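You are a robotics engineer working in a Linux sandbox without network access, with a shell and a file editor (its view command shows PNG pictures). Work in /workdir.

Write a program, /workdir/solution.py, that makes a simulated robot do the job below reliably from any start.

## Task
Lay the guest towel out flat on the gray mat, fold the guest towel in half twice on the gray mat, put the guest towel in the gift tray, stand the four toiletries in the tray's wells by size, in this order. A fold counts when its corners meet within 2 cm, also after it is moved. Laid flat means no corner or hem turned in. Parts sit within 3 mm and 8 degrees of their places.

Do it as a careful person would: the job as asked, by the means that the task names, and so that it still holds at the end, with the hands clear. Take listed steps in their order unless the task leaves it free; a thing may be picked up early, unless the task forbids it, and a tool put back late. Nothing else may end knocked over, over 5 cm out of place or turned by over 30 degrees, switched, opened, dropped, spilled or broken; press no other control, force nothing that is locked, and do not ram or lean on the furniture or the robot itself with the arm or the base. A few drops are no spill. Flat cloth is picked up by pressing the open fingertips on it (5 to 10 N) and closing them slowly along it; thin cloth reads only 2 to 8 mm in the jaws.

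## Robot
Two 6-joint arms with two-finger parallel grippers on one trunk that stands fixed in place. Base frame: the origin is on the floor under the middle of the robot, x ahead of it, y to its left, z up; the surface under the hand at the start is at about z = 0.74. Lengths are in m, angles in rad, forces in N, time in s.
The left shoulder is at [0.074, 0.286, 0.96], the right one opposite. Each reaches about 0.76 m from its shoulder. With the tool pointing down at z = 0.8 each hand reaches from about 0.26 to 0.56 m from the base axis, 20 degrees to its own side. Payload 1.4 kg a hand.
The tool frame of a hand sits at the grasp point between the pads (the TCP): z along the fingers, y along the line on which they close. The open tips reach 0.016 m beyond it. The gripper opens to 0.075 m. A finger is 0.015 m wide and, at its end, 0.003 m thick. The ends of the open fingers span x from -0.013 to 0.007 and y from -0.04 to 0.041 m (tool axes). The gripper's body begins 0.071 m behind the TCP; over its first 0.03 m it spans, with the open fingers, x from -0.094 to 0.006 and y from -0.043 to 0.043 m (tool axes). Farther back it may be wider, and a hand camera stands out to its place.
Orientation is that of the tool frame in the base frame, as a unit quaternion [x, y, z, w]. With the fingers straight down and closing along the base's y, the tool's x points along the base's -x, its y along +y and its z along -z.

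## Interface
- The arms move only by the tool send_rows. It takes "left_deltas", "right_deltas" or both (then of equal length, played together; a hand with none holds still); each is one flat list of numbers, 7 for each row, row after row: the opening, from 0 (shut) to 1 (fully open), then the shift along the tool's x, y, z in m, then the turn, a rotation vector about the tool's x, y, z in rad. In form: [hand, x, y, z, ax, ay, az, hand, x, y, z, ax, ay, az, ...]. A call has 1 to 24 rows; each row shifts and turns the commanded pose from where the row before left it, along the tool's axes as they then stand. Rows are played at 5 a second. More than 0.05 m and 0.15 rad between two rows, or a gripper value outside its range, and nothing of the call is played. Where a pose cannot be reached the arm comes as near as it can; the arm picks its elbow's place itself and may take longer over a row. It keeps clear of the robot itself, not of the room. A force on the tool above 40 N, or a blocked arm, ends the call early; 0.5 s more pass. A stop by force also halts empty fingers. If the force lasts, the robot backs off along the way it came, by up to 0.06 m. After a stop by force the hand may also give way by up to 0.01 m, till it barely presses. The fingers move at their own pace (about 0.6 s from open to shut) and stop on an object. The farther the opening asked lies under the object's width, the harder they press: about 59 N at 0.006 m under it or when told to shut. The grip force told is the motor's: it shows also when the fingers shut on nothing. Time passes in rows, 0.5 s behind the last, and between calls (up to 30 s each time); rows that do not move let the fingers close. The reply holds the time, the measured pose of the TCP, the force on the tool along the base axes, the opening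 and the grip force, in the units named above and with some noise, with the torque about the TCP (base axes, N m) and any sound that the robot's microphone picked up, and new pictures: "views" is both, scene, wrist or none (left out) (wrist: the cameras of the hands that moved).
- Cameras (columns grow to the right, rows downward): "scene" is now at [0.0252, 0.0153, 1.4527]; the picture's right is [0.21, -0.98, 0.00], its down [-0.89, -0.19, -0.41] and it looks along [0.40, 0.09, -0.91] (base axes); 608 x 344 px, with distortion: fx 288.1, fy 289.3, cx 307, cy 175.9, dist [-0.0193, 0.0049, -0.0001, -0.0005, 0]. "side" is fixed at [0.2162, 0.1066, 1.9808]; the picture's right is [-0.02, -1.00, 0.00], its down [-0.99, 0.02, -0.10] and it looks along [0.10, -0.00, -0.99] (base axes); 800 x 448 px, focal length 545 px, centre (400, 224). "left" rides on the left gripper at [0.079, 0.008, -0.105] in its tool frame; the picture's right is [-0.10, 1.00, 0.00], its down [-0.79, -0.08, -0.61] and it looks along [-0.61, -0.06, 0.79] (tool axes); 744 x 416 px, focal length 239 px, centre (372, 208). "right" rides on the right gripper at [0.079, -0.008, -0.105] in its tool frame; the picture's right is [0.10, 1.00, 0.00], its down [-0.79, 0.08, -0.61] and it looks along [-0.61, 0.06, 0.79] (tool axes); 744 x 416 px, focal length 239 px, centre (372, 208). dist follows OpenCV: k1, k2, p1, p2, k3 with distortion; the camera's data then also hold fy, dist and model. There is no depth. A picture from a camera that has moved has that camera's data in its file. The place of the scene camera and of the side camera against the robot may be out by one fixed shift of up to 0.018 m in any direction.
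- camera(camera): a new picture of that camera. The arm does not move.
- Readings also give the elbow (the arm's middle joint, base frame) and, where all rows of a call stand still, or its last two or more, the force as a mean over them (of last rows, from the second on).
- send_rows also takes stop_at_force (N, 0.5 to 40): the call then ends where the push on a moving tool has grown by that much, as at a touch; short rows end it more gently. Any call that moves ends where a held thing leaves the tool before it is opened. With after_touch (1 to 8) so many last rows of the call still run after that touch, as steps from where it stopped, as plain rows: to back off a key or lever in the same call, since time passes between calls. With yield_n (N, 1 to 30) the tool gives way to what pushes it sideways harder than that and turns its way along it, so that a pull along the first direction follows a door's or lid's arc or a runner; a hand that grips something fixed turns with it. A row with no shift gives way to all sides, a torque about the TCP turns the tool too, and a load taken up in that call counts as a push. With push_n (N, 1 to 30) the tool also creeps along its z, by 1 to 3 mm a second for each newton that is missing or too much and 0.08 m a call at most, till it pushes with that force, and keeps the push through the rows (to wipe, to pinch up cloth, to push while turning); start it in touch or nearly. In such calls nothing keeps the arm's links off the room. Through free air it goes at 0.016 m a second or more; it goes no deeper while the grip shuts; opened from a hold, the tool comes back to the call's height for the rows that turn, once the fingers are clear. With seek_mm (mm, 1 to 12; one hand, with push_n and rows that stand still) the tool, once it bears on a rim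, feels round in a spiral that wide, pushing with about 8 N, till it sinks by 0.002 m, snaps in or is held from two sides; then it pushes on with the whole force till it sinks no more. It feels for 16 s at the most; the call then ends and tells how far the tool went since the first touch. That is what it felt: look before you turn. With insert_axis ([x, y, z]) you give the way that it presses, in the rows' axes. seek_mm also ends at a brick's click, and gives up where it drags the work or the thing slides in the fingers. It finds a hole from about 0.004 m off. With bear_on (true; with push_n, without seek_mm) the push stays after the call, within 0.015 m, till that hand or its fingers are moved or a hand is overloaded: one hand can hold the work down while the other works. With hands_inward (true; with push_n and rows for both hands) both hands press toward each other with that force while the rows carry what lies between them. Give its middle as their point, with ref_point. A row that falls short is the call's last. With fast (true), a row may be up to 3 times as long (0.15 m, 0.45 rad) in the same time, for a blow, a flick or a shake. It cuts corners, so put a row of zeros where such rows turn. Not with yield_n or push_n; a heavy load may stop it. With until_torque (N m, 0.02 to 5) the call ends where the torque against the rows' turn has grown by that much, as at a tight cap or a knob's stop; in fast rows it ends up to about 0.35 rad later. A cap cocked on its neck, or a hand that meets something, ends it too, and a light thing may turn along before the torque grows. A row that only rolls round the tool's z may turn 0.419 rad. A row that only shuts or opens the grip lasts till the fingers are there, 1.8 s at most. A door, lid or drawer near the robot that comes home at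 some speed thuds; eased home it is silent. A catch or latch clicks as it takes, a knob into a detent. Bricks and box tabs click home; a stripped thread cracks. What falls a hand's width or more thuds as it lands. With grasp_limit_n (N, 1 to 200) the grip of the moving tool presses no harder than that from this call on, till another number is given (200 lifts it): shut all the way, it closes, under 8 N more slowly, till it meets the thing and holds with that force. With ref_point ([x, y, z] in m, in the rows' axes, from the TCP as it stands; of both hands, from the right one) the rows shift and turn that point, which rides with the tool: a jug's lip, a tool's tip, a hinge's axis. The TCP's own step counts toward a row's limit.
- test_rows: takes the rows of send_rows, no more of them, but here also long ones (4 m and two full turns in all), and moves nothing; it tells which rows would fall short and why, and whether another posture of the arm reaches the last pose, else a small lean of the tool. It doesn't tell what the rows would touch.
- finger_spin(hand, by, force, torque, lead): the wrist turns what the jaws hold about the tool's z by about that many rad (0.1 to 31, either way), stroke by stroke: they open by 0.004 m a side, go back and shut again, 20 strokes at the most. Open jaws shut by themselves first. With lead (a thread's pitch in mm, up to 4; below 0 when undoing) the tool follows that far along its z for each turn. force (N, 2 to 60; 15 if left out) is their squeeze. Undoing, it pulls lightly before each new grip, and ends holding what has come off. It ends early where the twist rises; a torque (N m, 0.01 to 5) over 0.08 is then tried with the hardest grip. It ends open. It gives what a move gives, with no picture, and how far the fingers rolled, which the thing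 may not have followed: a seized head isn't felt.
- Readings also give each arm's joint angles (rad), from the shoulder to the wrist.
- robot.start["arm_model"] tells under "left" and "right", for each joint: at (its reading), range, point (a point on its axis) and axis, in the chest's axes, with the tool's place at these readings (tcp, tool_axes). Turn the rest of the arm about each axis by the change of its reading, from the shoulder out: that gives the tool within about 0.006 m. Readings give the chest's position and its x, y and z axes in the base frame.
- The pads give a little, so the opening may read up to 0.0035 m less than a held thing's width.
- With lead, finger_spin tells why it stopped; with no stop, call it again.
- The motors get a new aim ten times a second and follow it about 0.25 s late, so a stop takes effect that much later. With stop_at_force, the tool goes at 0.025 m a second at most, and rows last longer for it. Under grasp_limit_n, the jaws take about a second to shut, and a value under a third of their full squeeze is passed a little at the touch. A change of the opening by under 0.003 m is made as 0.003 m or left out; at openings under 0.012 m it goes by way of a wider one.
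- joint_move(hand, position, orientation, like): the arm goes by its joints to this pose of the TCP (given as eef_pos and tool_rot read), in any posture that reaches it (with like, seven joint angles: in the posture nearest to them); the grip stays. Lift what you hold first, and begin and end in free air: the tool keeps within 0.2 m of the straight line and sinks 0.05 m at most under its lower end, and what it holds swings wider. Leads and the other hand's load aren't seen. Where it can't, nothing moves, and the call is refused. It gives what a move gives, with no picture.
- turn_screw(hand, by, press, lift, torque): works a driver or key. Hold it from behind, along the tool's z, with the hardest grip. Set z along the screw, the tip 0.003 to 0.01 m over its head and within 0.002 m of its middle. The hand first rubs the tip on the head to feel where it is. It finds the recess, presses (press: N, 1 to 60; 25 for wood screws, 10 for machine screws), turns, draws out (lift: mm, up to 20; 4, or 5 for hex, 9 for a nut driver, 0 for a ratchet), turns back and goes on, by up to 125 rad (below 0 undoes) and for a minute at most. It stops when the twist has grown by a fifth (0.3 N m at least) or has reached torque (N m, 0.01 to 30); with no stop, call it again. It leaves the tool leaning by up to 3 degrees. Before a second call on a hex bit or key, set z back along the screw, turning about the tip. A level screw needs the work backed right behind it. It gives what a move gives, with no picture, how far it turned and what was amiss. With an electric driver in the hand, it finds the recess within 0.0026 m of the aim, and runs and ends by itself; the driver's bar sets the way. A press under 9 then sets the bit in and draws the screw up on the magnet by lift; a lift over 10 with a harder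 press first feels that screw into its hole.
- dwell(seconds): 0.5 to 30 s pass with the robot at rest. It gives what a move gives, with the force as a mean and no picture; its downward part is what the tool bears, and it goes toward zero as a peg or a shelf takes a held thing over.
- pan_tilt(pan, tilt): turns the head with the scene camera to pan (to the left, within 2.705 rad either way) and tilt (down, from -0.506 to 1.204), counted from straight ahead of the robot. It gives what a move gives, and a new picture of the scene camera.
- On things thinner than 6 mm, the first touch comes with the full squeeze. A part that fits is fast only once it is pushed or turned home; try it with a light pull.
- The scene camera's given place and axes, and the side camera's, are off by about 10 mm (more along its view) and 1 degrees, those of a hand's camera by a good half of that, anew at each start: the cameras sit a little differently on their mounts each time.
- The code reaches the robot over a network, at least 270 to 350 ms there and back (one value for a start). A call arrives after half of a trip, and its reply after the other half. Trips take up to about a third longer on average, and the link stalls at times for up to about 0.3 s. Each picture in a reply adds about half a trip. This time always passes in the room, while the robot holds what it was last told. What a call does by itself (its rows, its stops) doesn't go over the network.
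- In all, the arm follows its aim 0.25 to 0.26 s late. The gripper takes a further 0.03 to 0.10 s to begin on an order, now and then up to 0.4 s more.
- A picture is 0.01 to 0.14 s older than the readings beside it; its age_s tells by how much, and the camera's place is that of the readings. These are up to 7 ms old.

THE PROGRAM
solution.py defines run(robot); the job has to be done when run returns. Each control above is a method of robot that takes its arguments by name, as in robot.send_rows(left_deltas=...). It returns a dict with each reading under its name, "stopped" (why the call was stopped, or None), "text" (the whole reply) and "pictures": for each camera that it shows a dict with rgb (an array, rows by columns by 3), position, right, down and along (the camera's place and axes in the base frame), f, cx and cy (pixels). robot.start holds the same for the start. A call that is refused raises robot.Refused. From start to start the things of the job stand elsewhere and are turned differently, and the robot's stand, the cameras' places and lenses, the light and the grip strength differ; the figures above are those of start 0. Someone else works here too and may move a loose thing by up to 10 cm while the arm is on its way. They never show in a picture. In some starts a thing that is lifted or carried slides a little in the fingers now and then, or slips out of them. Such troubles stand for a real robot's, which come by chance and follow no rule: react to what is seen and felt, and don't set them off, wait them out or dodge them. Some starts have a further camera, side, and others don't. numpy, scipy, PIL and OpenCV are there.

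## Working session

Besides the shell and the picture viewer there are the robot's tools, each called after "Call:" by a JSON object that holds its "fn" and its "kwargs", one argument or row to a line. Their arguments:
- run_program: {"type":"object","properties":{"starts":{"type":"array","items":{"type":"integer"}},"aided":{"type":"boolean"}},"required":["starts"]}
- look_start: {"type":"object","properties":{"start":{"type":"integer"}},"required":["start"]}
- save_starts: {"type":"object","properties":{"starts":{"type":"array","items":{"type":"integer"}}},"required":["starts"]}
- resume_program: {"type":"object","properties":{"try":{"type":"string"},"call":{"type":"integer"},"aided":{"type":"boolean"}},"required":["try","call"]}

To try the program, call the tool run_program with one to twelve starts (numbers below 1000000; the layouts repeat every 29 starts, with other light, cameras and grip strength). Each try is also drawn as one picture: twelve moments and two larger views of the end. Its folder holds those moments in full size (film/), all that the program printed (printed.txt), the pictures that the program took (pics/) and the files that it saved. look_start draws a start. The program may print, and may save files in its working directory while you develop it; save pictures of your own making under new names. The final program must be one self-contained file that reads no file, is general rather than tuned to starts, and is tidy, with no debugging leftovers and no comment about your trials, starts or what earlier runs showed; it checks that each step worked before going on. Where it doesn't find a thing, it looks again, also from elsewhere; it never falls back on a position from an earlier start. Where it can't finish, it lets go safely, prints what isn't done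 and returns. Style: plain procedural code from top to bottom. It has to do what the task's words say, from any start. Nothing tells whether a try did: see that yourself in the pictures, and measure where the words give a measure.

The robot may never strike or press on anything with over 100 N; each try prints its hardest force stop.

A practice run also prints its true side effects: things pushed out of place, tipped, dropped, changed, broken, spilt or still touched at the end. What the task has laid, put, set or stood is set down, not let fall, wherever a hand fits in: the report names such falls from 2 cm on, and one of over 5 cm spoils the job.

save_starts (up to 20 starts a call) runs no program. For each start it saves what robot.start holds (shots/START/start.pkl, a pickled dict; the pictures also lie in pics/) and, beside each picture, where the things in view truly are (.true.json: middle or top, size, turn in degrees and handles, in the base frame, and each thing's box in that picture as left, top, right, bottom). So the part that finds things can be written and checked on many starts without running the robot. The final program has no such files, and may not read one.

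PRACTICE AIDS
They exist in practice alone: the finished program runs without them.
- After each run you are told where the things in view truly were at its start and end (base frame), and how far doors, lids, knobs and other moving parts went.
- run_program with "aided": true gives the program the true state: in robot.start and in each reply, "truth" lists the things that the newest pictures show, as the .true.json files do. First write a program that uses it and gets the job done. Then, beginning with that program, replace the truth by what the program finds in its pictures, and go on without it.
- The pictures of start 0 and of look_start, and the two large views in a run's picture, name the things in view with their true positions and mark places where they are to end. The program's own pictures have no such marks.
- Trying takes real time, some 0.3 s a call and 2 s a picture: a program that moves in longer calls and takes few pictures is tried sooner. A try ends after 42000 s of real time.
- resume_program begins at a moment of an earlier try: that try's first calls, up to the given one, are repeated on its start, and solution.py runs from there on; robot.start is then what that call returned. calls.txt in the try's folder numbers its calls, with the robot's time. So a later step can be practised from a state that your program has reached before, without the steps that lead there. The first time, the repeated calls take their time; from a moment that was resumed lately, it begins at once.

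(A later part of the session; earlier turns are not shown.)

Call:
{"fn": "run_program", "kwargs": {
  "starts": [129,112,141,76,102,115,146,137,78,39,120,128],
  "aided": true
}}

```text
start 129: the program ran to its end; ended at 359 s after 105 calls; force stops 0; side effects: none; picture: runs/023_start129/film.png
truly, at the start (base frame, m): guest towel middle [0.393, 0.432, 0.761], its own corners [[0.353, 0.538, 0.743], [0.325, 0.382, 0.743], [0.294, 0.329, 0.743], [0.407, 0.526, 0.787]], 31% lying open; gray mat top [0.371, 0.24, 0.74], turned -90.0 degrees; gift tray top [0.401, -0.024, 0.755], turned -90.0 degrees; gift tray middle [0.401, -0.06, 0.762], turned -90.0 degrees; hand cream pot middle [0.233, -0.042, 0.774], turned -90.0 degrees; rose oil vial middle [0.241, -0.23, 0.754], turned -1.0 degrees; bath salts tube middle [0.233, 0.038, 0.779], turned -90.0 degrees; balm stick middle [0.243, -0.102, 0.783], turned 125.0 degrees; black prep board middle [0.361, -0.06, 0.745], turned -90.0 degrees
truly, at the end (base frame, m): guest towel middle [0.393, 0.432, 0.761], its own corners [[0.353, 0.538, 0.743], [0.325, 0.382, 0.743], [0.294, 0.329, 0.743], [0.407, 0.526, 0.787]], 31% lying open; gray mat top [0.371, 0.24, 0.74], turned -90.0 degrees; gift tray top [0.458, -0.232, 0.754], turned -79.0 degrees; gift tray middle [0.464, -0.267, 0.759], turned -79.0 degrees; hand cream pot middle [0.561, -0.338, 0.771], turned -155.0 degrees; rose oil vial middle [0.382, -0.103, 0.785], turned 176.0 degrees; bath salts tube middle [0.442, -0.36, 0.776], turned -109.0 degrees; balm stick middle [0.243, -0.102, 0.783], turned 125.0 degrees

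start 112: the program ran to its end; ended at 331 s after 100 calls; force stops 0; side effects: none; picture: runs/023_start112/film.png
truly, at the start (base frame, m): guest towel middle [0.393, 0.432, 0.761], its own corners [[0.353, 0.538, 0.743], [0.325, 0.381, 0.743], [0.294, 0.329, 0.743], [0.407, 0.526, 0.787]], 31% lying open; gray mat top [0.371, 0.24, 0.74], turned -90.0 degrees; gift tray top [0.487, 0.047, 0.755], turned -155.0 degrees; gift tray middle [0.454, 0.032, 0.762], turned -155.0 degrees; hand cream pot middle [0.233, -0.042, 0.774], turned -90.0 degrees; rose oil vial middle [0.335, -0.23, 0.755], turned 2.0 degrees; bath salts tube middle [0.233, 0.038, 0.779], turned -90.0 degrees; balm stick middle [0.289, -0.234, 0.751], turned -1.0 degrees; black prep board middle [0.361, -0.06, 0.745], turned -90.0 degrees
truly, at the end (base frame, m): guest towel middle [0.393, 0.432, 0.761], its own corners [[0.353, 0.538, 0.743], [0.325, 0.381, 0.743], [0.294, 0.329, 0.743], [0.407, 0.526, 0.787]], 31% lying open; gray mat top [0.371, 0.24, 0.74], turned -90.0 degrees; gift tray top [0.487, 0.047, 0.755], turned -155.0 degrees; gift tray middle [0.454, 0.032, 0.762], turned -155.0 degrees; hand cream pot middle [0.41, -0.077, 0.779], turned -120.0 degrees; rose oil vial middle [0.385, -0.023, 0.79], turned -18.0 degrees; bath salts tube middle [0.36, 0.032, 0.784], turned -76.0 degrees; balm stick middle [0.337, 0.08, 0.788], turned 154.0 degrees

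start 141: the program ran to its end; ended at 372 s after 115 calls; force stops 0; side effects: none; picture: runs/023_start141/film.png
truly, at the start (base frame, m): guest towel middle [0.393, 0.432, 0.761], its own corners [[0.353, 0.538, 0.743], [0.325, 0.382, 0.743], [0.294, 0.329, 0.743], [0.407, 0.526, 0.787]], 31% lying open; gray mat top [0.371, 0.24, 0.74], turned -90.0 degrees; gift tray top [0.487, 0.047, 0.755], turned -155.0 degrees; gift tray middle [0.454, 0.032, 0.762], turned -155.0 degrees; hand cream pot middle [0.233, -0.042, 0.774], turned -90.0 degrees; rose oil vial middle [0.335, -0.23, 0.755], turned 2.0 degrees; bath salts tube middle [0.233, 0.038, 0.779], turned -90.0 degrees; balm stick middle [0.289, -0.234, 0.751], turned -1.0 degrees; black prep board middle [0.361, -0.06, 0.745], turned -90.0 degrees
truly, at the end (base frame, m): guest towel middle [0.393, 0.432, 0.761], its own corners [[0.353, 0.538, 0.743], [0.325, 0.382, 0.743], [0.294, 0.329, 0.743], [0.407, 0.526, 0.787]], 31% lying open; gray mat top [0.371, 0.24, 0.74], turned -90.0 degrees; gift tray top [0.487, 0.047, 0.755], turned -155.0 degrees; gift tray middle [0.454, 0.032, 0.762], turned -155.0 degrees; hand cream pot middle [0.409, -0.078, 0.779], turned -90.0 degrees; rose oil vial middle [0.384, -0.022, 0.79], turned -4.0 degrees; bath salts tube middle [0.36, 0.031, 0.784], turned -77.0 degrees; balm stick middle [0.337, 0.08, 0.788], turned -16.0 degrees

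start 76: the program ran to its end; ended at 205 s after 62 calls; force stops 0; side effects: none; picture: runs/023_start76/film.png
truly, at the start (base frame, m): guest towel middle [0.493, 0.432, 0.761], its own corners [[0.453, 0.538, 0.743], [0.425, 0.381, 0.743], [0.394, 0.329, 0.743], [0.507, 0.526, 0.787]], 31% lying open; gray mat top [0.471, 0.24, 0.74], turned -90.0 degrees; gift tray top [0.541, 0.047, 0.755], turned -173.0 degrees; gift tray middle [0.506, 0.043, 0.762], turned -173.0 degrees; hand cream pot middle [0.324, -0.04, 0.774], turned -90.0 degrees; rose oil vial middle [0.324, -0.166, 0.785], turned -90.0 degrees; bath salts tube middle [0.324, 0.04, 0.779], turned -90.0 degrees; balm stick middle [0.324, -0.108, 0.783], turned -90.0 degrees; black prep board middle [0.452, -0.057, 0.745], turned -90.0 degrees
truly, at the end (base frame, m): guest towel middle [0.493, 0.432, 0.761], its own corners [[0.453, 0.538, 0.743], [0.425, 0.381, 0.743], [0.394, 0.329, 0.743], [0.507, 0.526, 0.787]], 31% lying open; gray mat top [0.471, 0.24, 0.74], turned -90.0 degrees; gift tray top [0.542, 0.047, 0.755], turned -173.0 degrees; gift tray middle [0.506, 0.043, 0.762], turned -173.0 degrees; hand cream pot middle [0.431, -0.048, 0.779], turned -105.0 degrees; rose oil vial middle [0.423, 0.012, 0.79], turned -73.0 degrees; bath salts tube middle [0.416, 0.071, 0.784], turned -76.0 degrees; balm stick middle [0.41, 0.123, 0.788], turned -94.0 degrees

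start 102: the program ran to its end; ended at 201 s after 61 calls; force stops 0; side effects: none; picture: runs/023_start102/film.png
truly, at the start (base frame, m): guest towel middle [0.493, 0.532, 0.761], its own corners [[0.453, 0.638, 0.743], [0.425, 0.481, 0.743], [0.394, 0.429, 0.743], [0.507, 0.626, 0.787]], 31% lying open; gray mat top [0.471, 0.34, 0.74], turned -90.0 degrees; gift tray top [0.501, 0.076, 0.755], turned -90.0 degrees; gift tray middle [0.501, 0.04, 0.762], turned -90.0 degrees; hand cream pot middle [0.333, 0.058, 0.774], turned -90.0 degrees; rose oil vial middle [0.333, -0.068, 0.785], turned -90.0 degrees; bath salts tube middle [0.333, 0.138, 0.779], turned -90.0 degrees; balm stick middle [0.335, -0.02, 0.783], turned 11.0 degrees; black prep board middle [0.461, 0.04, 0.745], turned -90.0 degrees
truly, at the end (base frame, m): guest towel middle [0.493, 0.532, 0.761], its own corners [[0.453, 0.638, 0.743], [0.425, 0.481, 0.743], [0.394, 0.429, 0.743], [0.507, 0.626, 0.787]], 31% lying open; gray mat top [0.471, 0.34, 0.74], turned -90.0 degrees; gift tray top [0.501, 0.076, 0.755], turned -90.0 degrees; gift tray middle [0.501, 0.04, 0.762], turned -90.0 degrees; hand cream pot middle [0.584, -0.047, 0.779], turned -90.0 degrees; rose oil vial middle [0.521, -0.047, 0.79], turned -104.0 degrees; bath salts tube middle [0.463, -0.047, 0.784], turned -119.0 degrees; balm stick middle [0.409, -0.046, 0.788], turned -18.0 degrees

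start 115: the program ran to its end; ended at 212 s after 64 calls; force stops 0; side effects: none; picture: runs/023_start115/film.png
truly, at the start (base frame, m): guest towel middle [0.393, 0.432, 0.761], its own corners [[0.353, 0.538, 0.743], [0.325, 0.381, 0.743], [0.294, 0.329, 0.743], [0.407, 0.526, 0.787]], 31% lying open; gray mat top [0.371, 0.24, 0.74], turned -90.0 degrees; gift tray top [0.486, 0.023, 0.755], turned 168.0 degrees; gift tray middle [0.451, 0.03, 0.762], turned 168.0 degrees; hand cream pot middle [0.315, -0.155, 0.774], turned 160.0 degrees; rose oil vial middle [0.384, -0.167, 0.785], turned 0.0 degrees; bath salts tube middle [0.248, 0.047, 0.779], turned -146.0 degrees; balm stick middle [0.246, -0.167, 0.783], turned -176.0 degrees; black prep board middle [0.369, -0.043, 0.745], turned -92.0 degrees
truly, at the end (base frame, m): guest towel middle [0.393, 0.432, 0.761], its own corners [[0.353, 0.538, 0.743], [0.325, 0.381, 0.743], [0.294, 0.329, 0.743], [0.407, 0.526, 0.787]], 31% lying open; gray mat top [0.371, 0.24, 0.74], turned -90.0 degrees; gift tray top [0.486, 0.023, 0.755], turned 168.0 degrees; gift tray middle [0.451, 0.03, 0.762], turned 168.0 degrees; hand cream pot middle [0.351, -0.033, 0.779], turned -156.0 degrees; rose oil vial middle [0.362, 0.029, 0.79], turned 88.0 degrees; bath salts tube middle [0.374, 0.084, 0.784], turned -116.0 degrees; balm stick middle [0.385, 0.137, 0.788], turned -177.0 degrees

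start 146: the program ran to its end; ended at 284 s after 82 calls; force stops 0; side effects: none; picture: runs/023_start146/film.png
truly, at the start (base frame, m): guest towel middle [0.393, 0.382, 0.761], its own corners [[0.353, 0.488, 0.743], [0.325, 0.331, 0.743], [0.294, 0.279, 0.743], [0.407, 0.476, 0.787]], 31% lying open; gray mat top [0.371, 0.19, 0.74], turned -90.0 degrees; gift tray top [0.401, 0.048, 0.755], turned -90.0 degrees; gift tray middle [0.401, 0.012, 0.762], turned -90.0 degrees; hand cream pot middle [0.331, -0.257, 0.771], turned 178.0 degrees; rose oil vial middle [0.25, -0.209, 0.785], turned -108.0 degrees; bath salts tube middle [0.233, -0.012, 0.779], turned -90.0 degrees; balm stick middle [0.233, -0.16, 0.783], turned -90.0 degrees; black prep board middle [0.361, -0.11, 0.745], turned -90.0 degrees
truly, at the end (base frame, m): guest towel middle [0.393, 0.382, 0.761], its own corners [[0.353, 0.488, 0.743], [0.325, 0.331, 0.743], [0.294, 0.279, 0.743], [0.407, 0.476, 0.787]], 31% lying open; gray mat top [0.371, 0.19, 0.74], turned -90.0 degrees; gift tray top [0.401, 0.048, 0.755], turned -90.0 degrees; gift tray middle [0.401, 0.012, 0.762], turned -90.0 degrees; hand cream pot middle [0.484, -0.073, 0.779], turned -18.0 degrees; rose oil vial middle [0.422, -0.074, 0.79], turned -152.0 degrees; bath salts tube middle [0.363, -0.073, 0.784], turned -105.0 degrees; balm stick middle [0.31, -0.073, 0.788], turned -120.0 degrees; black prep board middle [0.361, -0.11, 0.745], turned -90.0 degrees

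start 137: the program ran to its end; ended at 228 s after 68 calls; force stops 0; side effects: none; picture: runs/023_start137/film.png
truly, at the start (base frame, m): guest towel middle [0.493, 0.432, 0.761], its own corners [[0.453, 0.538, 0.743], [0.425, 0.381, 0.743], [0.394, 0.329, 0.743], [0.507, 0.526, 0.787]], 31% lying open; gray mat top [0.471, 0.24, 0.74], turned -90.0 degrees; gift tray top [0.525, 0.072, 0.755], turned -103.0 degrees; gift tray middle [0.517, 0.037, 0.762], turned -103.0 degrees; hand cream pot middle [0.408, -0.212, 0.77], turned 109.0 degrees; rose oil vial middle [0.333, -0.168, 0.785], turned -90.0 degrees; bath salts tube middle [0.333, 0.038, 0.779], turned -90.0 degrees; balm stick middle [0.333, -0.11, 0.783], turned -90.0 degrees; black prep board middle [0.461, -0.06, 0.745], turned -90.0 degrees
truly, at the end (base frame, m): guest towel middle [0.493, 0.432, 0.761], its own corners [[0.453, 0.538, 0.743], [0.425, 0.381, 0.743], [0.394, 0.329, 0.743], [0.507, 0.526, 0.787]], 31% lying open; gray mat top [0.471, 0.24, 0.74], turned -90.0 degrees; gift tray top [0.525, 0.072, 0.755], turned -103.0 degrees; gift tray middle [0.517, 0.037, 0.762], turned -103.0 degrees; hand cream pot middle [0.577, -0.064, 0.779], turned 143.0 degrees; rose oil vial middle [0.516, -0.051, 0.79], turned -120.0 degrees; bath salts tube middle [0.46, -0.038, 0.784], turned -105.0 degrees; balm stick middle [0.407, -0.026, 0.788], turned 12.0 degrees

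start 78: the program ran to its end; ended at 272 s after 81 calls; force stops 0; side effects: none; picture: runs/023_start78/film.png
truly, at the start (base frame, m): guest towel middle [0.493, 0.432, 0.761], its own corners [[0.453, 0.538, 0.743], [0.425, 0.381, 0.743], [0.394, 0.329, 0.743], [0.507, 0.526, 0.787]], 31% lying open; gray mat top [0.471, 0.24, 0.74], turned -90.0 degrees; gift tray top [0.501, -0.024, 0.755], turned -90.0 degrees; gift tray middle [0.501, -0.06, 0.762], turned -90.0 degrees; hand cream pot middle [0.333, -0.042, 0.774], turned -90.0 degrees; rose oil vial middle [0.332, -0.244, 0.754], turned -1.0 degrees; bath salts tube middle [0.333, 0.038, 0.779], turned -90.0 degrees; balm stick middle [0.333, -0.11, 0.783], turned -90.0 degrees; black prep board middle [0.461, -0.06, 0.745], turned -90.0 degrees
truly, at the end (base frame, m): guest towel middle [0.493, 0.432, 0.761], its own corners [[0.453, 0.538, 0.743], [0.425, 0.381, 0.743], [0.394, 0.329, 0.743], [0.507, 0.526, 0.787]], 31% lying open; gray mat top [0.471, 0.24, 0.74], turned -90.0 degrees; gift tray top [0.501, -0.024, 0.755], turned -90.0 degrees; gift tray middle [0.501, -0.06, 0.762], turned -90.0 degrees; hand cream pot middle [0.584, -0.146, 0.779], turned -134.0 degrees; rose oil vial middle [0.522, -0.146, 0.79], turned 53.0 degrees; bath salts tube middle [0.464, -0.147, 0.784], turned -120.0 degrees; balm stick middle [0.41, -0.147, 0.788], turned -105.0 degrees

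start 39: the program ran to its end; ended at 185 s after 53 calls; force stops 0; side effects: none; picture: runs/023_start39/film.png
truly, at the start (base frame, m): guest towel middle [0.393, 0.432, 0.761], its own corners [[0.353, 0.538, 0.743], [0.325, 0.382, 0.743], [0.294, 0.329, 0.743], [0.407, 0.526, 0.787]], 31% lying open; gray mat top [0.371, 0.24, 0.74], turned -90.0 degrees; gift tray top [0.505, 0.07, 0.755], turned 178.0 degrees; gift tray middle [0.469, 0.071, 0.762], turned 178.0 degrees; hand cream pot middle [0.255, 0.001, 0.774], turned -89.0 degrees; rose oil vial middle [0.258, -0.125, 0.785], turned -89.0 degrees; bath salts tube middle [0.358, -0.121, 0.779], turned 92.0 degrees; balm stick middle [0.284, 0.064, 0.783], turned 167.0 degrees; black prep board middle [0.383, -0.014, 0.745], turned -89.0 degrees
truly, at the end (base frame, m): guest towel middle [0.393, 0.432, 0.761], its own corners [[0.353, 0.538, 0.743], [0.325, 0.382, 0.743], [0.294, 0.329, 0.743], [0.407, 0.526, 0.787]], 31% lying open; gray mat top [0.371, 0.24, 0.74], turned -90.0 degrees; gift tray top [0.505, 0.069, 0.755], turned 178.0 degrees; gift tray middle [0.469, 0.071, 0.762], turned 178.0 degrees; hand cream pot middle [0.38, -0.007, 0.779], turned -103.0 degrees; rose oil vial middle [0.383, 0.054, 0.79], turned -91.0 degrees; bath salts tube middle [0.384, 0.112, 0.784], turned 107.0 degrees; balm stick middle [0.387, 0.166, 0.788], turned -103.0 degrees

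start 120: the program ran to its end; ended at 209 s after 64 calls; force stops 0; side effects: none; picture: runs/023_start120/film.png
truly, at the start (base frame, m): guest towel middle [0.393, 0.432, 0.761], its own corners [[0.353, 0.538, 0.743], [0.325, 0.381, 0.743], [0.294, 0.329, 0.743], [0.407, 0.526, 0.787]], 31% lying open; gray mat top [0.371, 0.24, 0.74], turned -90.0 degrees; gift tray top [0.389, -0.006, 0.755], turned 2.0 degrees; gift tray middle [0.425, -0.005, 0.762], turned 2.0 degrees; hand cream pot middle [0.328, -0.175, 0.774], turned -95.0 degrees; rose oil vial middle [0.232, -0.191, 0.785], turned -138.0 degrees; bath salts tube middle [0.233, 0.038, 0.779], turned -90.0 degrees; balm stick middle [0.233, -0.11, 0.783], turned -90.0 degrees; black prep board middle [0.361, -0.06, 0.745], turned -90.0 degrees
truly, at the end (base frame, m): guest towel middle [0.393, 0.432, 0.761], its own corners [[0.353, 0.538, 0.743], [0.325, 0.381, 0.743], [0.294, 0.329, 0.743], [0.407, 0.526, 0.787]], 31% lying open; gray mat top [0.371, 0.24, 0.74], turned -90.0 degrees; gift tray top [0.39, -0.006, 0.755], turned 2.0 degrees; gift tray middle [0.426, -0.005, 0.762], turned 2.0 degrees; hand cream pot middle [0.509, 0.079, 0.779], turned -64.0 degrees; rose oil vial middle [0.511, 0.018, 0.79], turned 135.0 degrees; bath salts tube middle [0.513, -0.04, 0.784], turned -152.0 degrees; balm stick middle [0.515, -0.094, 0.788], turned -179.0 degrees

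start 128: the program ran to its end; ended at 343 s after 98 calls; force stops 0; side effects: none; picture: runs/023_start128/film.png
truly, at the start (base frame, m): guest towel middle [0.343, 0.382, 0.761], its own corners [[0.303, 0.488, 0.743], [0.275, 0.331, 0.743], [0.244, 0.279, 0.743], [0.357, 0.476, 0.787]], 31% lying open; gray mat top [0.321, 0.19, 0.74], turned -90.0 degrees; gift tray top [0.396, 0.039, 0.755], turned -83.0 degrees; gift tray middle [0.401, 0.004, 0.762], turned -83.0 degrees; hand cream pot middle [0.21, -0.057, 0.774], turned -90.0 degrees; rose oil vial middle [0.211, -0.183, 0.785], turned -90.0 degrees; bath salts tube middle [0.21, 0.023, 0.779], turned -90.0 degrees; balm stick middle [0.29, -0.203, 0.783], turned -176.0 degrees; black prep board middle [0.339, -0.074, 0.745], turned -90.0 degrees
truly, at the end (base frame, m): guest towel middle [0.343, 0.382, 0.761], its own corners [[0.303, 0.488, 0.743], [0.275, 0.331, 0.743], [0.244, 0.279, 0.743], [0.357, 0.476, 0.787]], 31% lying open; gray mat top [0.321, 0.19, 0.74], turned -90.0 degrees; gift tray top [0.397, 0.039, 0.755], turned -82.0 degrees; gift tray middle [0.401, 0.003, 0.762], turned -82.0 degrees; hand cream pot middle [0.494, -0.07, 0.779], turned -134.0 degrees; rose oil vial middle [0.432, -0.079, 0.79], turned -15.0 degrees; bath salts tube middle [0.376, -0.087, 0.784], turned -60.0 degrees; balm stick middle [0.322, -0.093, 0.788], turned 169.0 degrees
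```

```bash
cd /workdir; ls; ls runs | tail -20; grep -vE '^  #' runs/023_start129/log.txt | cut -c1-260 | head -150
```

```text
__pycache__
pics
runs
shots
solution.py
src
start0
tmp
tools
022_start47
022_start49
022_start54
022_start57
022_start70
022_start73
022_start79
022_start83
023_start102
023_start112
023_start115
023_start120
023_start128
023_start129
023_start137
023_start141
023_start146
023_start39
023_start76
023_start78
[14] survey True [ 0.3992 -0.0638  4.718 ] {'name': 'gift tray', 'centre': [0.401, -0.06, 0.762], 'size': [0.254, 0.24, 0.024], 'yaw': -90.0, 'tilt': 0, 'foot_top_z': [0.75, 0.774]}
[14] stock [ 0.3993 -0.0635  4.7185] [('pot', 'off [-0.6 -5.  -1. ] tilt 0/0'), ('tube', 'off [-4.6 -5.5  0. ] tilt 0/0'), ('balm', 'off [ 2.4 -5.6 -0.5] tilt 0/0'), ('vial', 'off [-1.6 -2.7  1.5] tilt 90/91')]
[14] plan pot (np.float64(0.7150518278734639), 'right', np.float64(0.1), array([ 0.4815, -0.1496,  0.7565]))
[24] close pot 1.33 2 0.93 off [-2.4 -1.7  3.5] tilt 0/0
[28] close pot 1.19 2 0.8 off [-5.2 -0.   3.3] tilt 0/0
[40] gripped 0.0498 38.8 [ 0.0011  0.0009 -0.0014]
[40] held pot [0.0047 0.0009 0.0388] [-0.1188  0.0017 -0.9929] 0.69 0.71 off [-4.  -0.5  2.8] tilt 1/0
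[40] bring 0.846293586148431 15
[46] held pot [0.0063 0.0005 0.0385] [-0.1377  0.0032 -0.9905] 0.79 0.79 off [-3.1 -3.  -6. ] tilt 1/2
[46] tray [-0.0021  0.0005  0.0052 -0.0043  0.0051 -0.0086] [[180. 179.]]
[46] well [ 0.0024 -0.0005  0.0342] 0.02 TRUE [ 1.2 -0.8] z 0.809 tilt 2
[50] held pot [0.0065 0.0002 0.0381] [-0.1398  0.0054 -0.9902] 0.79 0.79 off [-3.2 -5.5 -5.7] tilt 1/3
[50] tray [-0.0001 -0.0016 -0.0032 -0.0036  0.0067 -0.0064] [[157. 157.]]
[50] well [-0.0019  0.0031 -0.0013] 0.01 TRUE [-2.8  3.2] z 0.773 tilt 3
[54] held pot [ 0.0062 -0.0003  0.0387] [-0.1364  0.0072 -0.9906] 0.79 0.79 off [-3.  -5.5 -4.7] tilt 0/3
[54] tray [ 0.0001 -0.0002  0.0001 -0.0029  0.0063 -0.0045] [[155. 155.]]
[54] well [-0.002   0.0002 -0.0041] 0.0 TRUE [-2.8  0.2] z 0.77 tilt 3
[58] held pot [ 0.0068 -0.0002  0.0383] [-0.1405  0.0073 -0.9901] 0.8 0.8 off [-2.9 -5.7 -5.5] tilt 0/3
[58] tray [-0.0001 -0.0002  0.0005 -0.0037  0.0059 -0.0063] [[161. 160.]]
[58] well [0.0016 0.0001 0.003 ] 0.0 TRUE [0.2 0.2] z 0.777 tilt 3
[62] sunk [-0.0011 -0.0006 -0.0015] [3.6, 1.1, 10.5] TRUE [-0.8 -0.8] z 0.755 tilt 3
[66] tray [ 0.0012  0.0002 -0.0005 -0.0031  0.0057 -0.0073] [[171. 169.]]
[66] in well pot [ 0.0034  0.0005 -0.0044] 0.6685646904716447 TRUE [ 0.2 -0.8] z 0.755 tilt 0
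[66] DONE pot
[66] plan tube (np.float64(0.5644142620151468), 'right', np.float64(0.0), array([ 0.3607, -0.1516,  0.7565]))
[70] close tube 1.04 2 0.79 off [-3.3 -2.8  2.5] tilt 1/0
[74] close tube 1.04 2 0.81 off [-4.1 -2.5  2.7] tilt 1/0
[83] gripped 0.0358 38.4 [-0.0012  0.0001 -0.0001]
[83] held tube [-0.0004  0.0005  0.0466] [ 0.0078  0.0022 -1.    ] 0.76 0.79 off [-4.7 -2.8  2.1] tilt 2/0
[83] bring 0.8536447024640692 13
[89] held tube [0.0002 0.0002 0.046 ] [ 0.0083  0.0041 -1.    ] 0.8 0.8 off [-3.4 -3.8 -0.7] tilt 0/1
[89] tray [-0.0004  0.0013  0.0031 -0.0006 -0.0007 -0.0055] [[202. 199.]]
[89] well [ 0.0031 -0.0025  0.0232] 0.0 TRUE [ 3.1 -2.8] z 0.798 tilt 1
[92] held tube [0.0009 0.0002 0.0453] [ 0.0061  0.0066 -1.    ] 0.81 0.81 off [-4.  -4.6  0. ] tilt 0/1
[92] tray [ 0.0002 -0.0007 -0.0031 -0.0004 -0.0023 -0.007 ] [[174. 174.]]
[92] well [-0.0003 -0.0001  0.0008] 0.0 TRUE [0.1 0.2] z 0.775 tilt 1
[97] sunk [-0.0014 -0.0004 -0.0007] [3.7, 2.1, 10.0] TRUE [-0.9  0.2] z 0.755 tilt 1
[101] tray [-0.0007  0.0018  0.0059 -0.0001 -0.0005 -0.0053] [[206.     203.6549]]
[101] in well tube [-0.0012 -0.0009  0.0013] 0.634540544882288 TRUE [-0.9  0.2] z 0.755 tilt 0
[101] DONE tube
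[101] plan vial (np.float64(2.171681655396831), 'right', 0.9, array([0.24  , 0.11  , 0.7413]))
[106] close vial 1.18 2 0.72 off [-3.5 -7.   5.8] tilt 86/91
[110] close vial 1.18 2 0.79 off [-3.5 -6.2  6.9] tilt 83/91
[120] gripped 0.0276 38.8 [ 0.0008  0.0006 -0.0011]
[120] held vial [ 0.028  -0.0005  0.0323] [-0.7734 -0.0085 -0.6338] 0.69 0.71 off [-3.5 -5.7  6.3] tilt 83/91
[120] bring 0.8686856496795574 27
[136] held vial [0.0263 0.0014 0.0379] [-0.768  -0.0094 -0.6404] 0.71 0.75 off [-5.7 -1.   5.1] tilt 1/2
[136] well [-0.0014  0.0018  0.0193] 0.02 TRUE [-175.9  259.2] z 0.774 tilt 2
[140] held vial [0.0261 0.0016 0.0382] [-0.7644 -0.0117 -0.6447] 0.68 0.73 off [-5.6 -1.   4.8] tilt 1/2
[140] well [-0.003   0.0012  0.001 ] 0.01 TRUE [-177.9  258.2] z 0.755 tilt 2
[144] sunk [0.0009 0.0119 0.0033] [-0.8, -1.6, 9.8] TRUE [-173.9  267.2] z 0.74 tilt 2
[148] close vial 1.5 2 0.77 off [-6.5 -0.4  5.7] tilt 1/0
[148] AGAIN vial
[167] stock [ 0.3992 -0.0632  4.7189] [('pot', 'off [-2.7 -0.8  0.5] tilt 0/0'), ('balm', 'off [ 2.4 -5.6 -0.5] tilt 0/0'), ('vial', 'off [-6.5 -0.4  5.7] tilt 1/0'), ('tube', 'off [-1.6 -3.5  1.5] tilt 0/0')]
[167] plan vial (np.float64(0.9715603736012708), 'right', np.float64(0.2), array([ 0.4184, -0.1487,  0.7565]))
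[171] close vial 1.15 2 0.65 off [-4.1 -2.3  1.5] tilt 1/0
[175] close vial 1.17 2 0.56 off [-4.3 -0.9 -0. ] tilt 1/0
[184] gripped 0.0282 40.0 [-0.0008  0.0003 -0.0019]
[184] held vial [0.007  0.0007 0.0423] [-0.1849  0.0016 -0.9828] 0.6 0.62 off [-5.2 -2.   1.1] tilt 2/0
[184] bring 0.8503346207779837 17
[192] held vial [0.0054 0.0009 0.0486] [-0.3459 -0.0211 -0.938 ] 0.31 0.49 off [ 3.2 -6.3 30.9] tilt 10/12
[192] tray [ 0.003  -0.0207 -0.0136 -0.0053  0.0104 -0.0034] [[231.  25.]]
[192] tray [ 0.0574 -0.1625 -3.0394 -0.0032  0.0002 -0.0026] [[158.  82.]]
[192] held vial [0.0054 0.0009 0.0486] [-0.3459 -0.0211 -0.938 ] 0.31 0.49 off [ 3.2 -6.3 30.9] tilt 10/12
[192] bring 0.8596770874680058 16
[200] held vial [0.0042 0.0012 0.0488] [-0.3457 -0.02   -0.9381] 0.41 0.49 off [-3.4 -2.4 35.5] tilt 2/20
[200] well [-0.0033 -0.0082  0.0197] 0.03 TRUE [-239.   471.8] z 0.74 tilt 20
[203] held vial [0.0043 0.0017 0.0502] [-0.3413 -0.0191 -0.9397] 0.41 0.49 off [-4.3 -3.4 29.8] tilt 1/20
[203] well [-0.0001  0.0009  0.012 ] 0.01 TRUE [-236.   481.8] z 0.738 tilt 20
[206] held vial [0.0087 0.0016 0.0504] [-0.3545 -0.024  -0.9347] 0.29 0.34 off [-2.6 -1.  22.6] tilt 4/1
[216] close vial 1.35 2 0.65 off [-4.1  0.4 -0.6] tilt 1/0
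[216] AGAIN vial
[222] stock [ 0.4611 -0.2671  4.8845] [('pot', 'off [-4.6 -1.   8.5] tilt 0/3'), ('balm', 'off [ 2.4 -5.6 -0.5] tilt 0/0'), ('vial', 'off [-4.1  0.4 -0.6] tilt 1/0'), ('tube', 'off [-3.4  1.7 22. ] tilt 0/3')]
[222] plan vial (np.float64(2.0083173479440055), 'right', np.float64(0.2), array([ 0.4954, -0.3486,  0.7565]))
[235] close vial 1.18 2 0.66 off [-2.8 -2.1 -1.6] tilt 1/0
[239] close vial 1.18 2 0.59 off [-3.6 -2.2 -1.9] tilt 1/0
[250] gripped 0.0277 40.1 [0.001  0.0026 0.    ]
[250] held vial [0.0106 0.0011 0.0434] [-0.1945 -0.0015 -0.9809] 0.62 0.63 off [-4.4 -2.4 -0.7] tilt 1/0
[250] bring 0.8516837921524448 25
[260] held vial [0.0193 0.0021 0.0711] [-0.1589 -0.0353 -0.9867] 0.28 0.63 off [-6.3 -3.9 -2.1] tilt 3/4
[260] tray [-0.01   -0.0074 -0.0188 -0.0051 -0.01    0.0017] [[156.     131.1983]]
[260] well [0.007  0.0098 0.005 ] 0.05 TRUE [-4.   5.8] z 0.776 tilt 4
[264] held vial [0.0192 0.0019 0.0716] [-0.1653 -0.0338 -0.9857] 0.6 0.61 off [-6.  -6.5 -2.6] tilt 1/2
[264] tray [-0.0006 -0.0016 -0.0062 -0.0049 -0.0072  0.0027] [[158.     131.7593]]
[264] well [ 0.005   0.0051 -0.0017] 0.02 TRUE [-6.   1.8] z 0.77 tilt 2
[267] held vial [0.0186 0.0024 0.0727] [-0.1608 -0.0405 -0.9862] 0.66 0.66 off [-6.  -7.3 -2.5] tilt 1/2
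[267] tray [ 0.0006  0.0003  0.0024 -0.0063 -0.0078  0.0035] [[157. 138.]]
[267] well [-0.001   0.0007  0.0006] 0.01 TRUE [-11.   -1.2] z 0.772 tilt 2
[271] sunk [-0.0034  0.0009  0.0084] [-5.0, 1.8, 6.2] TRUE [-13.   -1.2] z 0.762 tilt 2
[274] held vial [0.0184 0.0024 0.0727] [-0.1622 -0.042  -0.9859] 0.65 0.65 off [-5.8 -6.4 -2.6] tilt 1/2
[274] tray [ 0.0003  0.0003 -0.0003 -0.0059 -0.007   0.0021] [[156. 139.]]
[274] well [ 0.001   0.     -0.0008] 0.01 TRUE [-11.   -2.2] z 0.771 tilt 2
[277] held vial [0.0184 0.0023 0.0726] [-0.1618 -0.0415 -0.986 ] 0.64 0.64 off [-5.  -6.6 -2.7] tilt 0/1
[277] tray [-0.0001 -0.0016  0.0005 -0.005  -0.0092  0.0021] [[160. 137.]]
[277] well [-0.0001  0.0015 -0.0026] 0.0 TRUE [-13.   -1.2] z 0.77 tilt 1
[280] held vial [0.0182 0.0026 0.0729] [-0.16   -0.0418 -0.9862] 0.64 0.64 off [-5.  -6.2 -2. ] tilt 0/1
[280] tray [ 0.0006 -0.0001  0.0053 -0.0059 -0.0116  0.0028] [[159.    137.465]]
[280] well [-0.0024 -0.0006  0.0008] 0.0 TRUE [-14.   -3.2] z 0.772 tilt 1
[284] held vial [0.0182 0.0027 0.0727] [-0.1622 -0.0416 -0.9859] 0.64 0.64 off [-5.3 -6.2 -2.5] tilt 0/1
[284] tray [-0.0006  0.0011 -0.005  -0.0052 -0.0079  0.0021] [[159. 137.]]
[284] well [ 0.0004 -0.0009  0.0007] 0.0 TRUE [-12.   -3.2] z 0.773 tilt 1
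[288] sunk [-0.0025  0.0005  0.0081] [-2.4, 0.0, 6.0] TRUE [-13.   -3.2] z 0.762 tilt 1
[290] held vial [0.0182 0.0026 0.0727] [-0.1609 -0.0401 -0.9861] 0.64 0.64 off [-5.4 -6.4 -2.5] tilt 0/1
[290] tray [ 0.0006 -0.0013  0.0066 -0.0067 -0.0128  0.004 ] [[158.     139.8398]]
[290] well [-0.0062 -0.0001  0.0002] 0.01 TRUE [-13.   -3.2] z 0.771 tilt 1
[294] held vial [0.0192 0.0024 0.0725] [-0.1685 -0.0405 -0.9849] 0.67 0.65 off [-6.  -6.6 -2.6] tilt 0/1
[294] tray [-0.0008  0.002  -0.0096 -0.0059 -0.0067  0.003 ] [[153.    131.242]]
[294] well [ 0.001  -0.0006  0.0002] 0.0 TRUE [-7.  -3.2] z 0.772 tilt 1
[298] sunk [ 0.0024 -0.0014  0.008 ] [-3.3, 0.8, 7.0] TRUE [-7.  -3.2] z 0.762 tilt 1
[301] held vial [0.019  0.0023 0.0725] [-0.1691 -0.04   -0.9848] 0.66 0.66 off [-5.3 -6.8 -2.5] tilt 0/1
[301] tray [-0.0005 -0.0016  0.0044 -0.006  -0.0104  0.0054] [[155.     130.6082]]
[301] well [ 0.0017  0.0014 -0.0028] 0.01 TRUE [-9.  -3.2] z 0.769 tilt 1
[304] held vial [0.0194 0.0023 0.0725] [-0.1707 -0.0379 -0.9846] 0.67 0.67 off [-5.7 -6.5 -2.6] tilt 0/1
[304] tray [-0.0002  0.0014 -0.0033 -0.0057 -0.0081  0.0038] [[151.     129.9768]]
[304] well [ 0.0022 -0.0012  0.001 ] 0.0 TRUE [-9.  -5.2] z 0.773 tilt 1
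[308] held vial [0.0188 0.0021 0.0728] [-0.1672 -0.0362 -0.9853] 0.64 0.64 off [-4.8 -6.5 -2.4] tilt 0/1
[308] tray [ 0.0008 -0.0011  0.0022 -0.005  -0.0087  0.0023] [[157.     136.9848]]
[308] well [-0.0015  0.0008 -0.0014] 0.0 TRUE [-13.   -4.2] z 0.771 tilt 1
[312] sunk [-0.0015 -0.0013  0.0071] [0.4, 0.9, 7.2] TRUE [-12.   -4.2] z 0.763 tilt 1
[314] held vial [0.0188 0.002  0.0725] [-0.1687 -0.0343 -0.9851] 0.65 0.65 off [-5.2 -6.8 -2.4] tilt 0/1
[314] tray [-0.0004 -0.0003  0.0008 -0.0058 -0.0103  0.0043] [[156.     134.3186]]
[314] well [-0.002  -0.0034 -0.0018] 0.0 TRUE [-12.   -4.2] z 0.77 tilt 1
[318] held vial [0.0193 0.002  0.0724] [-0.1727 -0.0333 -0.9844] 0.66 0.43 off [-5.4 -6.7 -2.5] tilt 0/0
[318] tray [ 0.0007  0.0021 -0.0035 -0.0063 -0.0075  0.0033] [[154.     133.2312]]
[318] well [ 0.0008 -0.0029  0.0027] 0.0 TRUE [-9.  -2.2] z 0.774 tilt 0
[321] held vial [0.0189 0.0017 0.0729] [-0.1699 -0.0308 -0.985 ] 0.65 0.66 off [-5.  -7.1 -3.3] tilt 0/1
[321] tray [-0.0011 -0.0017  0.0012 -0.0055 -0.009   0.0044] [[161.     130.7999]]
[321] well [-0.0013  0.0011 -0.0021] 0.01 TRUE [-12.    0.8] z 0.771 tilt 1
[326] sunk [-0.0014  0.0029  0.0079] [0.4, 0.5, 6.8] TRUE [-12.   -0.2] z 0.763 tilt 1
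[328] held vial [0.0187 0.0015 0.0728] [-0.1702 -0.0281 -0.985 ] 0.66 0.66 off [-4.9 -5.8 -2.8] tilt 1/1
[328] tray [ 0.0004  0.0005  0.0011 -0.0048 -0.0085  0.0033] [[159.     133.0833]]
[328] held vial [0.019  0.0013 0.0718] [-0.1636 -0.0234 -0.9863] 0.31 0.66 off [-5.5 -5.6 -1.8] tilt 1/1
[328] bring 0.8802585606095739 14
[335] held vial [0.0185 0.0017 0.0739] [-0.1694 -0.0223 -0.9853] 0.73 0.73 off [-3.5 -3.5  0.3] tilt 1/2
[335] well [-0.001  -0.002   0.0218] 0.02 TRUE [-117.   238.8] z 0.79 tilt 2
[338] held vial [0.0186 0.0019 0.0744] [-0.1739 -0.0222 -0.9845] 0.73 0.73 off [-3.9 -5.4 -0.4] tilt 1/1
[338] well [-0.0013  0.0029  0.0001] 0.02 TRUE [-117.   245.8] z 0.769 tilt 1
[342] sunk [-0.0022  0.0026 -0.0006] [-2.7, -0.5, 7.9] TRUE [-118.   244.8] z 0.75 tilt 1
[346] close vial 1.44 2 0.76 off [-3.1 -3.8  0.1] tilt 0/0
[346] AGAIN vial
[350] stock [ 0.4614 -0.2679  4.8792] [('pot', 'off [-4.6 -1.3  8.5] tilt 0/3'), ('balm', 'off [ 2.4 -5.6 -0.5] tilt 0/0'), ('vial', 'off [-3.1 -3.8  0.1] tilt 0/0'), ('tube', 'off [-5.6  2.6 22. ] tilt 0/3')]
[350] END timeout
```

```bash
cd /workdir; wc -l src/*.py
```

```text
   138 src/a_base.py
   116 src/b_move.py
   229 src/c_see.py
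   148 src/d_survey.py
    72 src/dev.py
    87 src/e_tray.py
   136 src/f_hand.py
   120 src/g_towel.py
   298 src/h_cloth.py
   133 src/i_fold.py
   139 src/j_things.py
   335 src/k_wells.py
   107 src/x2.py
    63 src/x3.py
    69 src/x4.py
    21 src/x5.py
    33 src/x6.py
    37 src/x7.py
    13 src/x8.py
    25 src/x9.py
    25 src/xp.py
  2344 total
```

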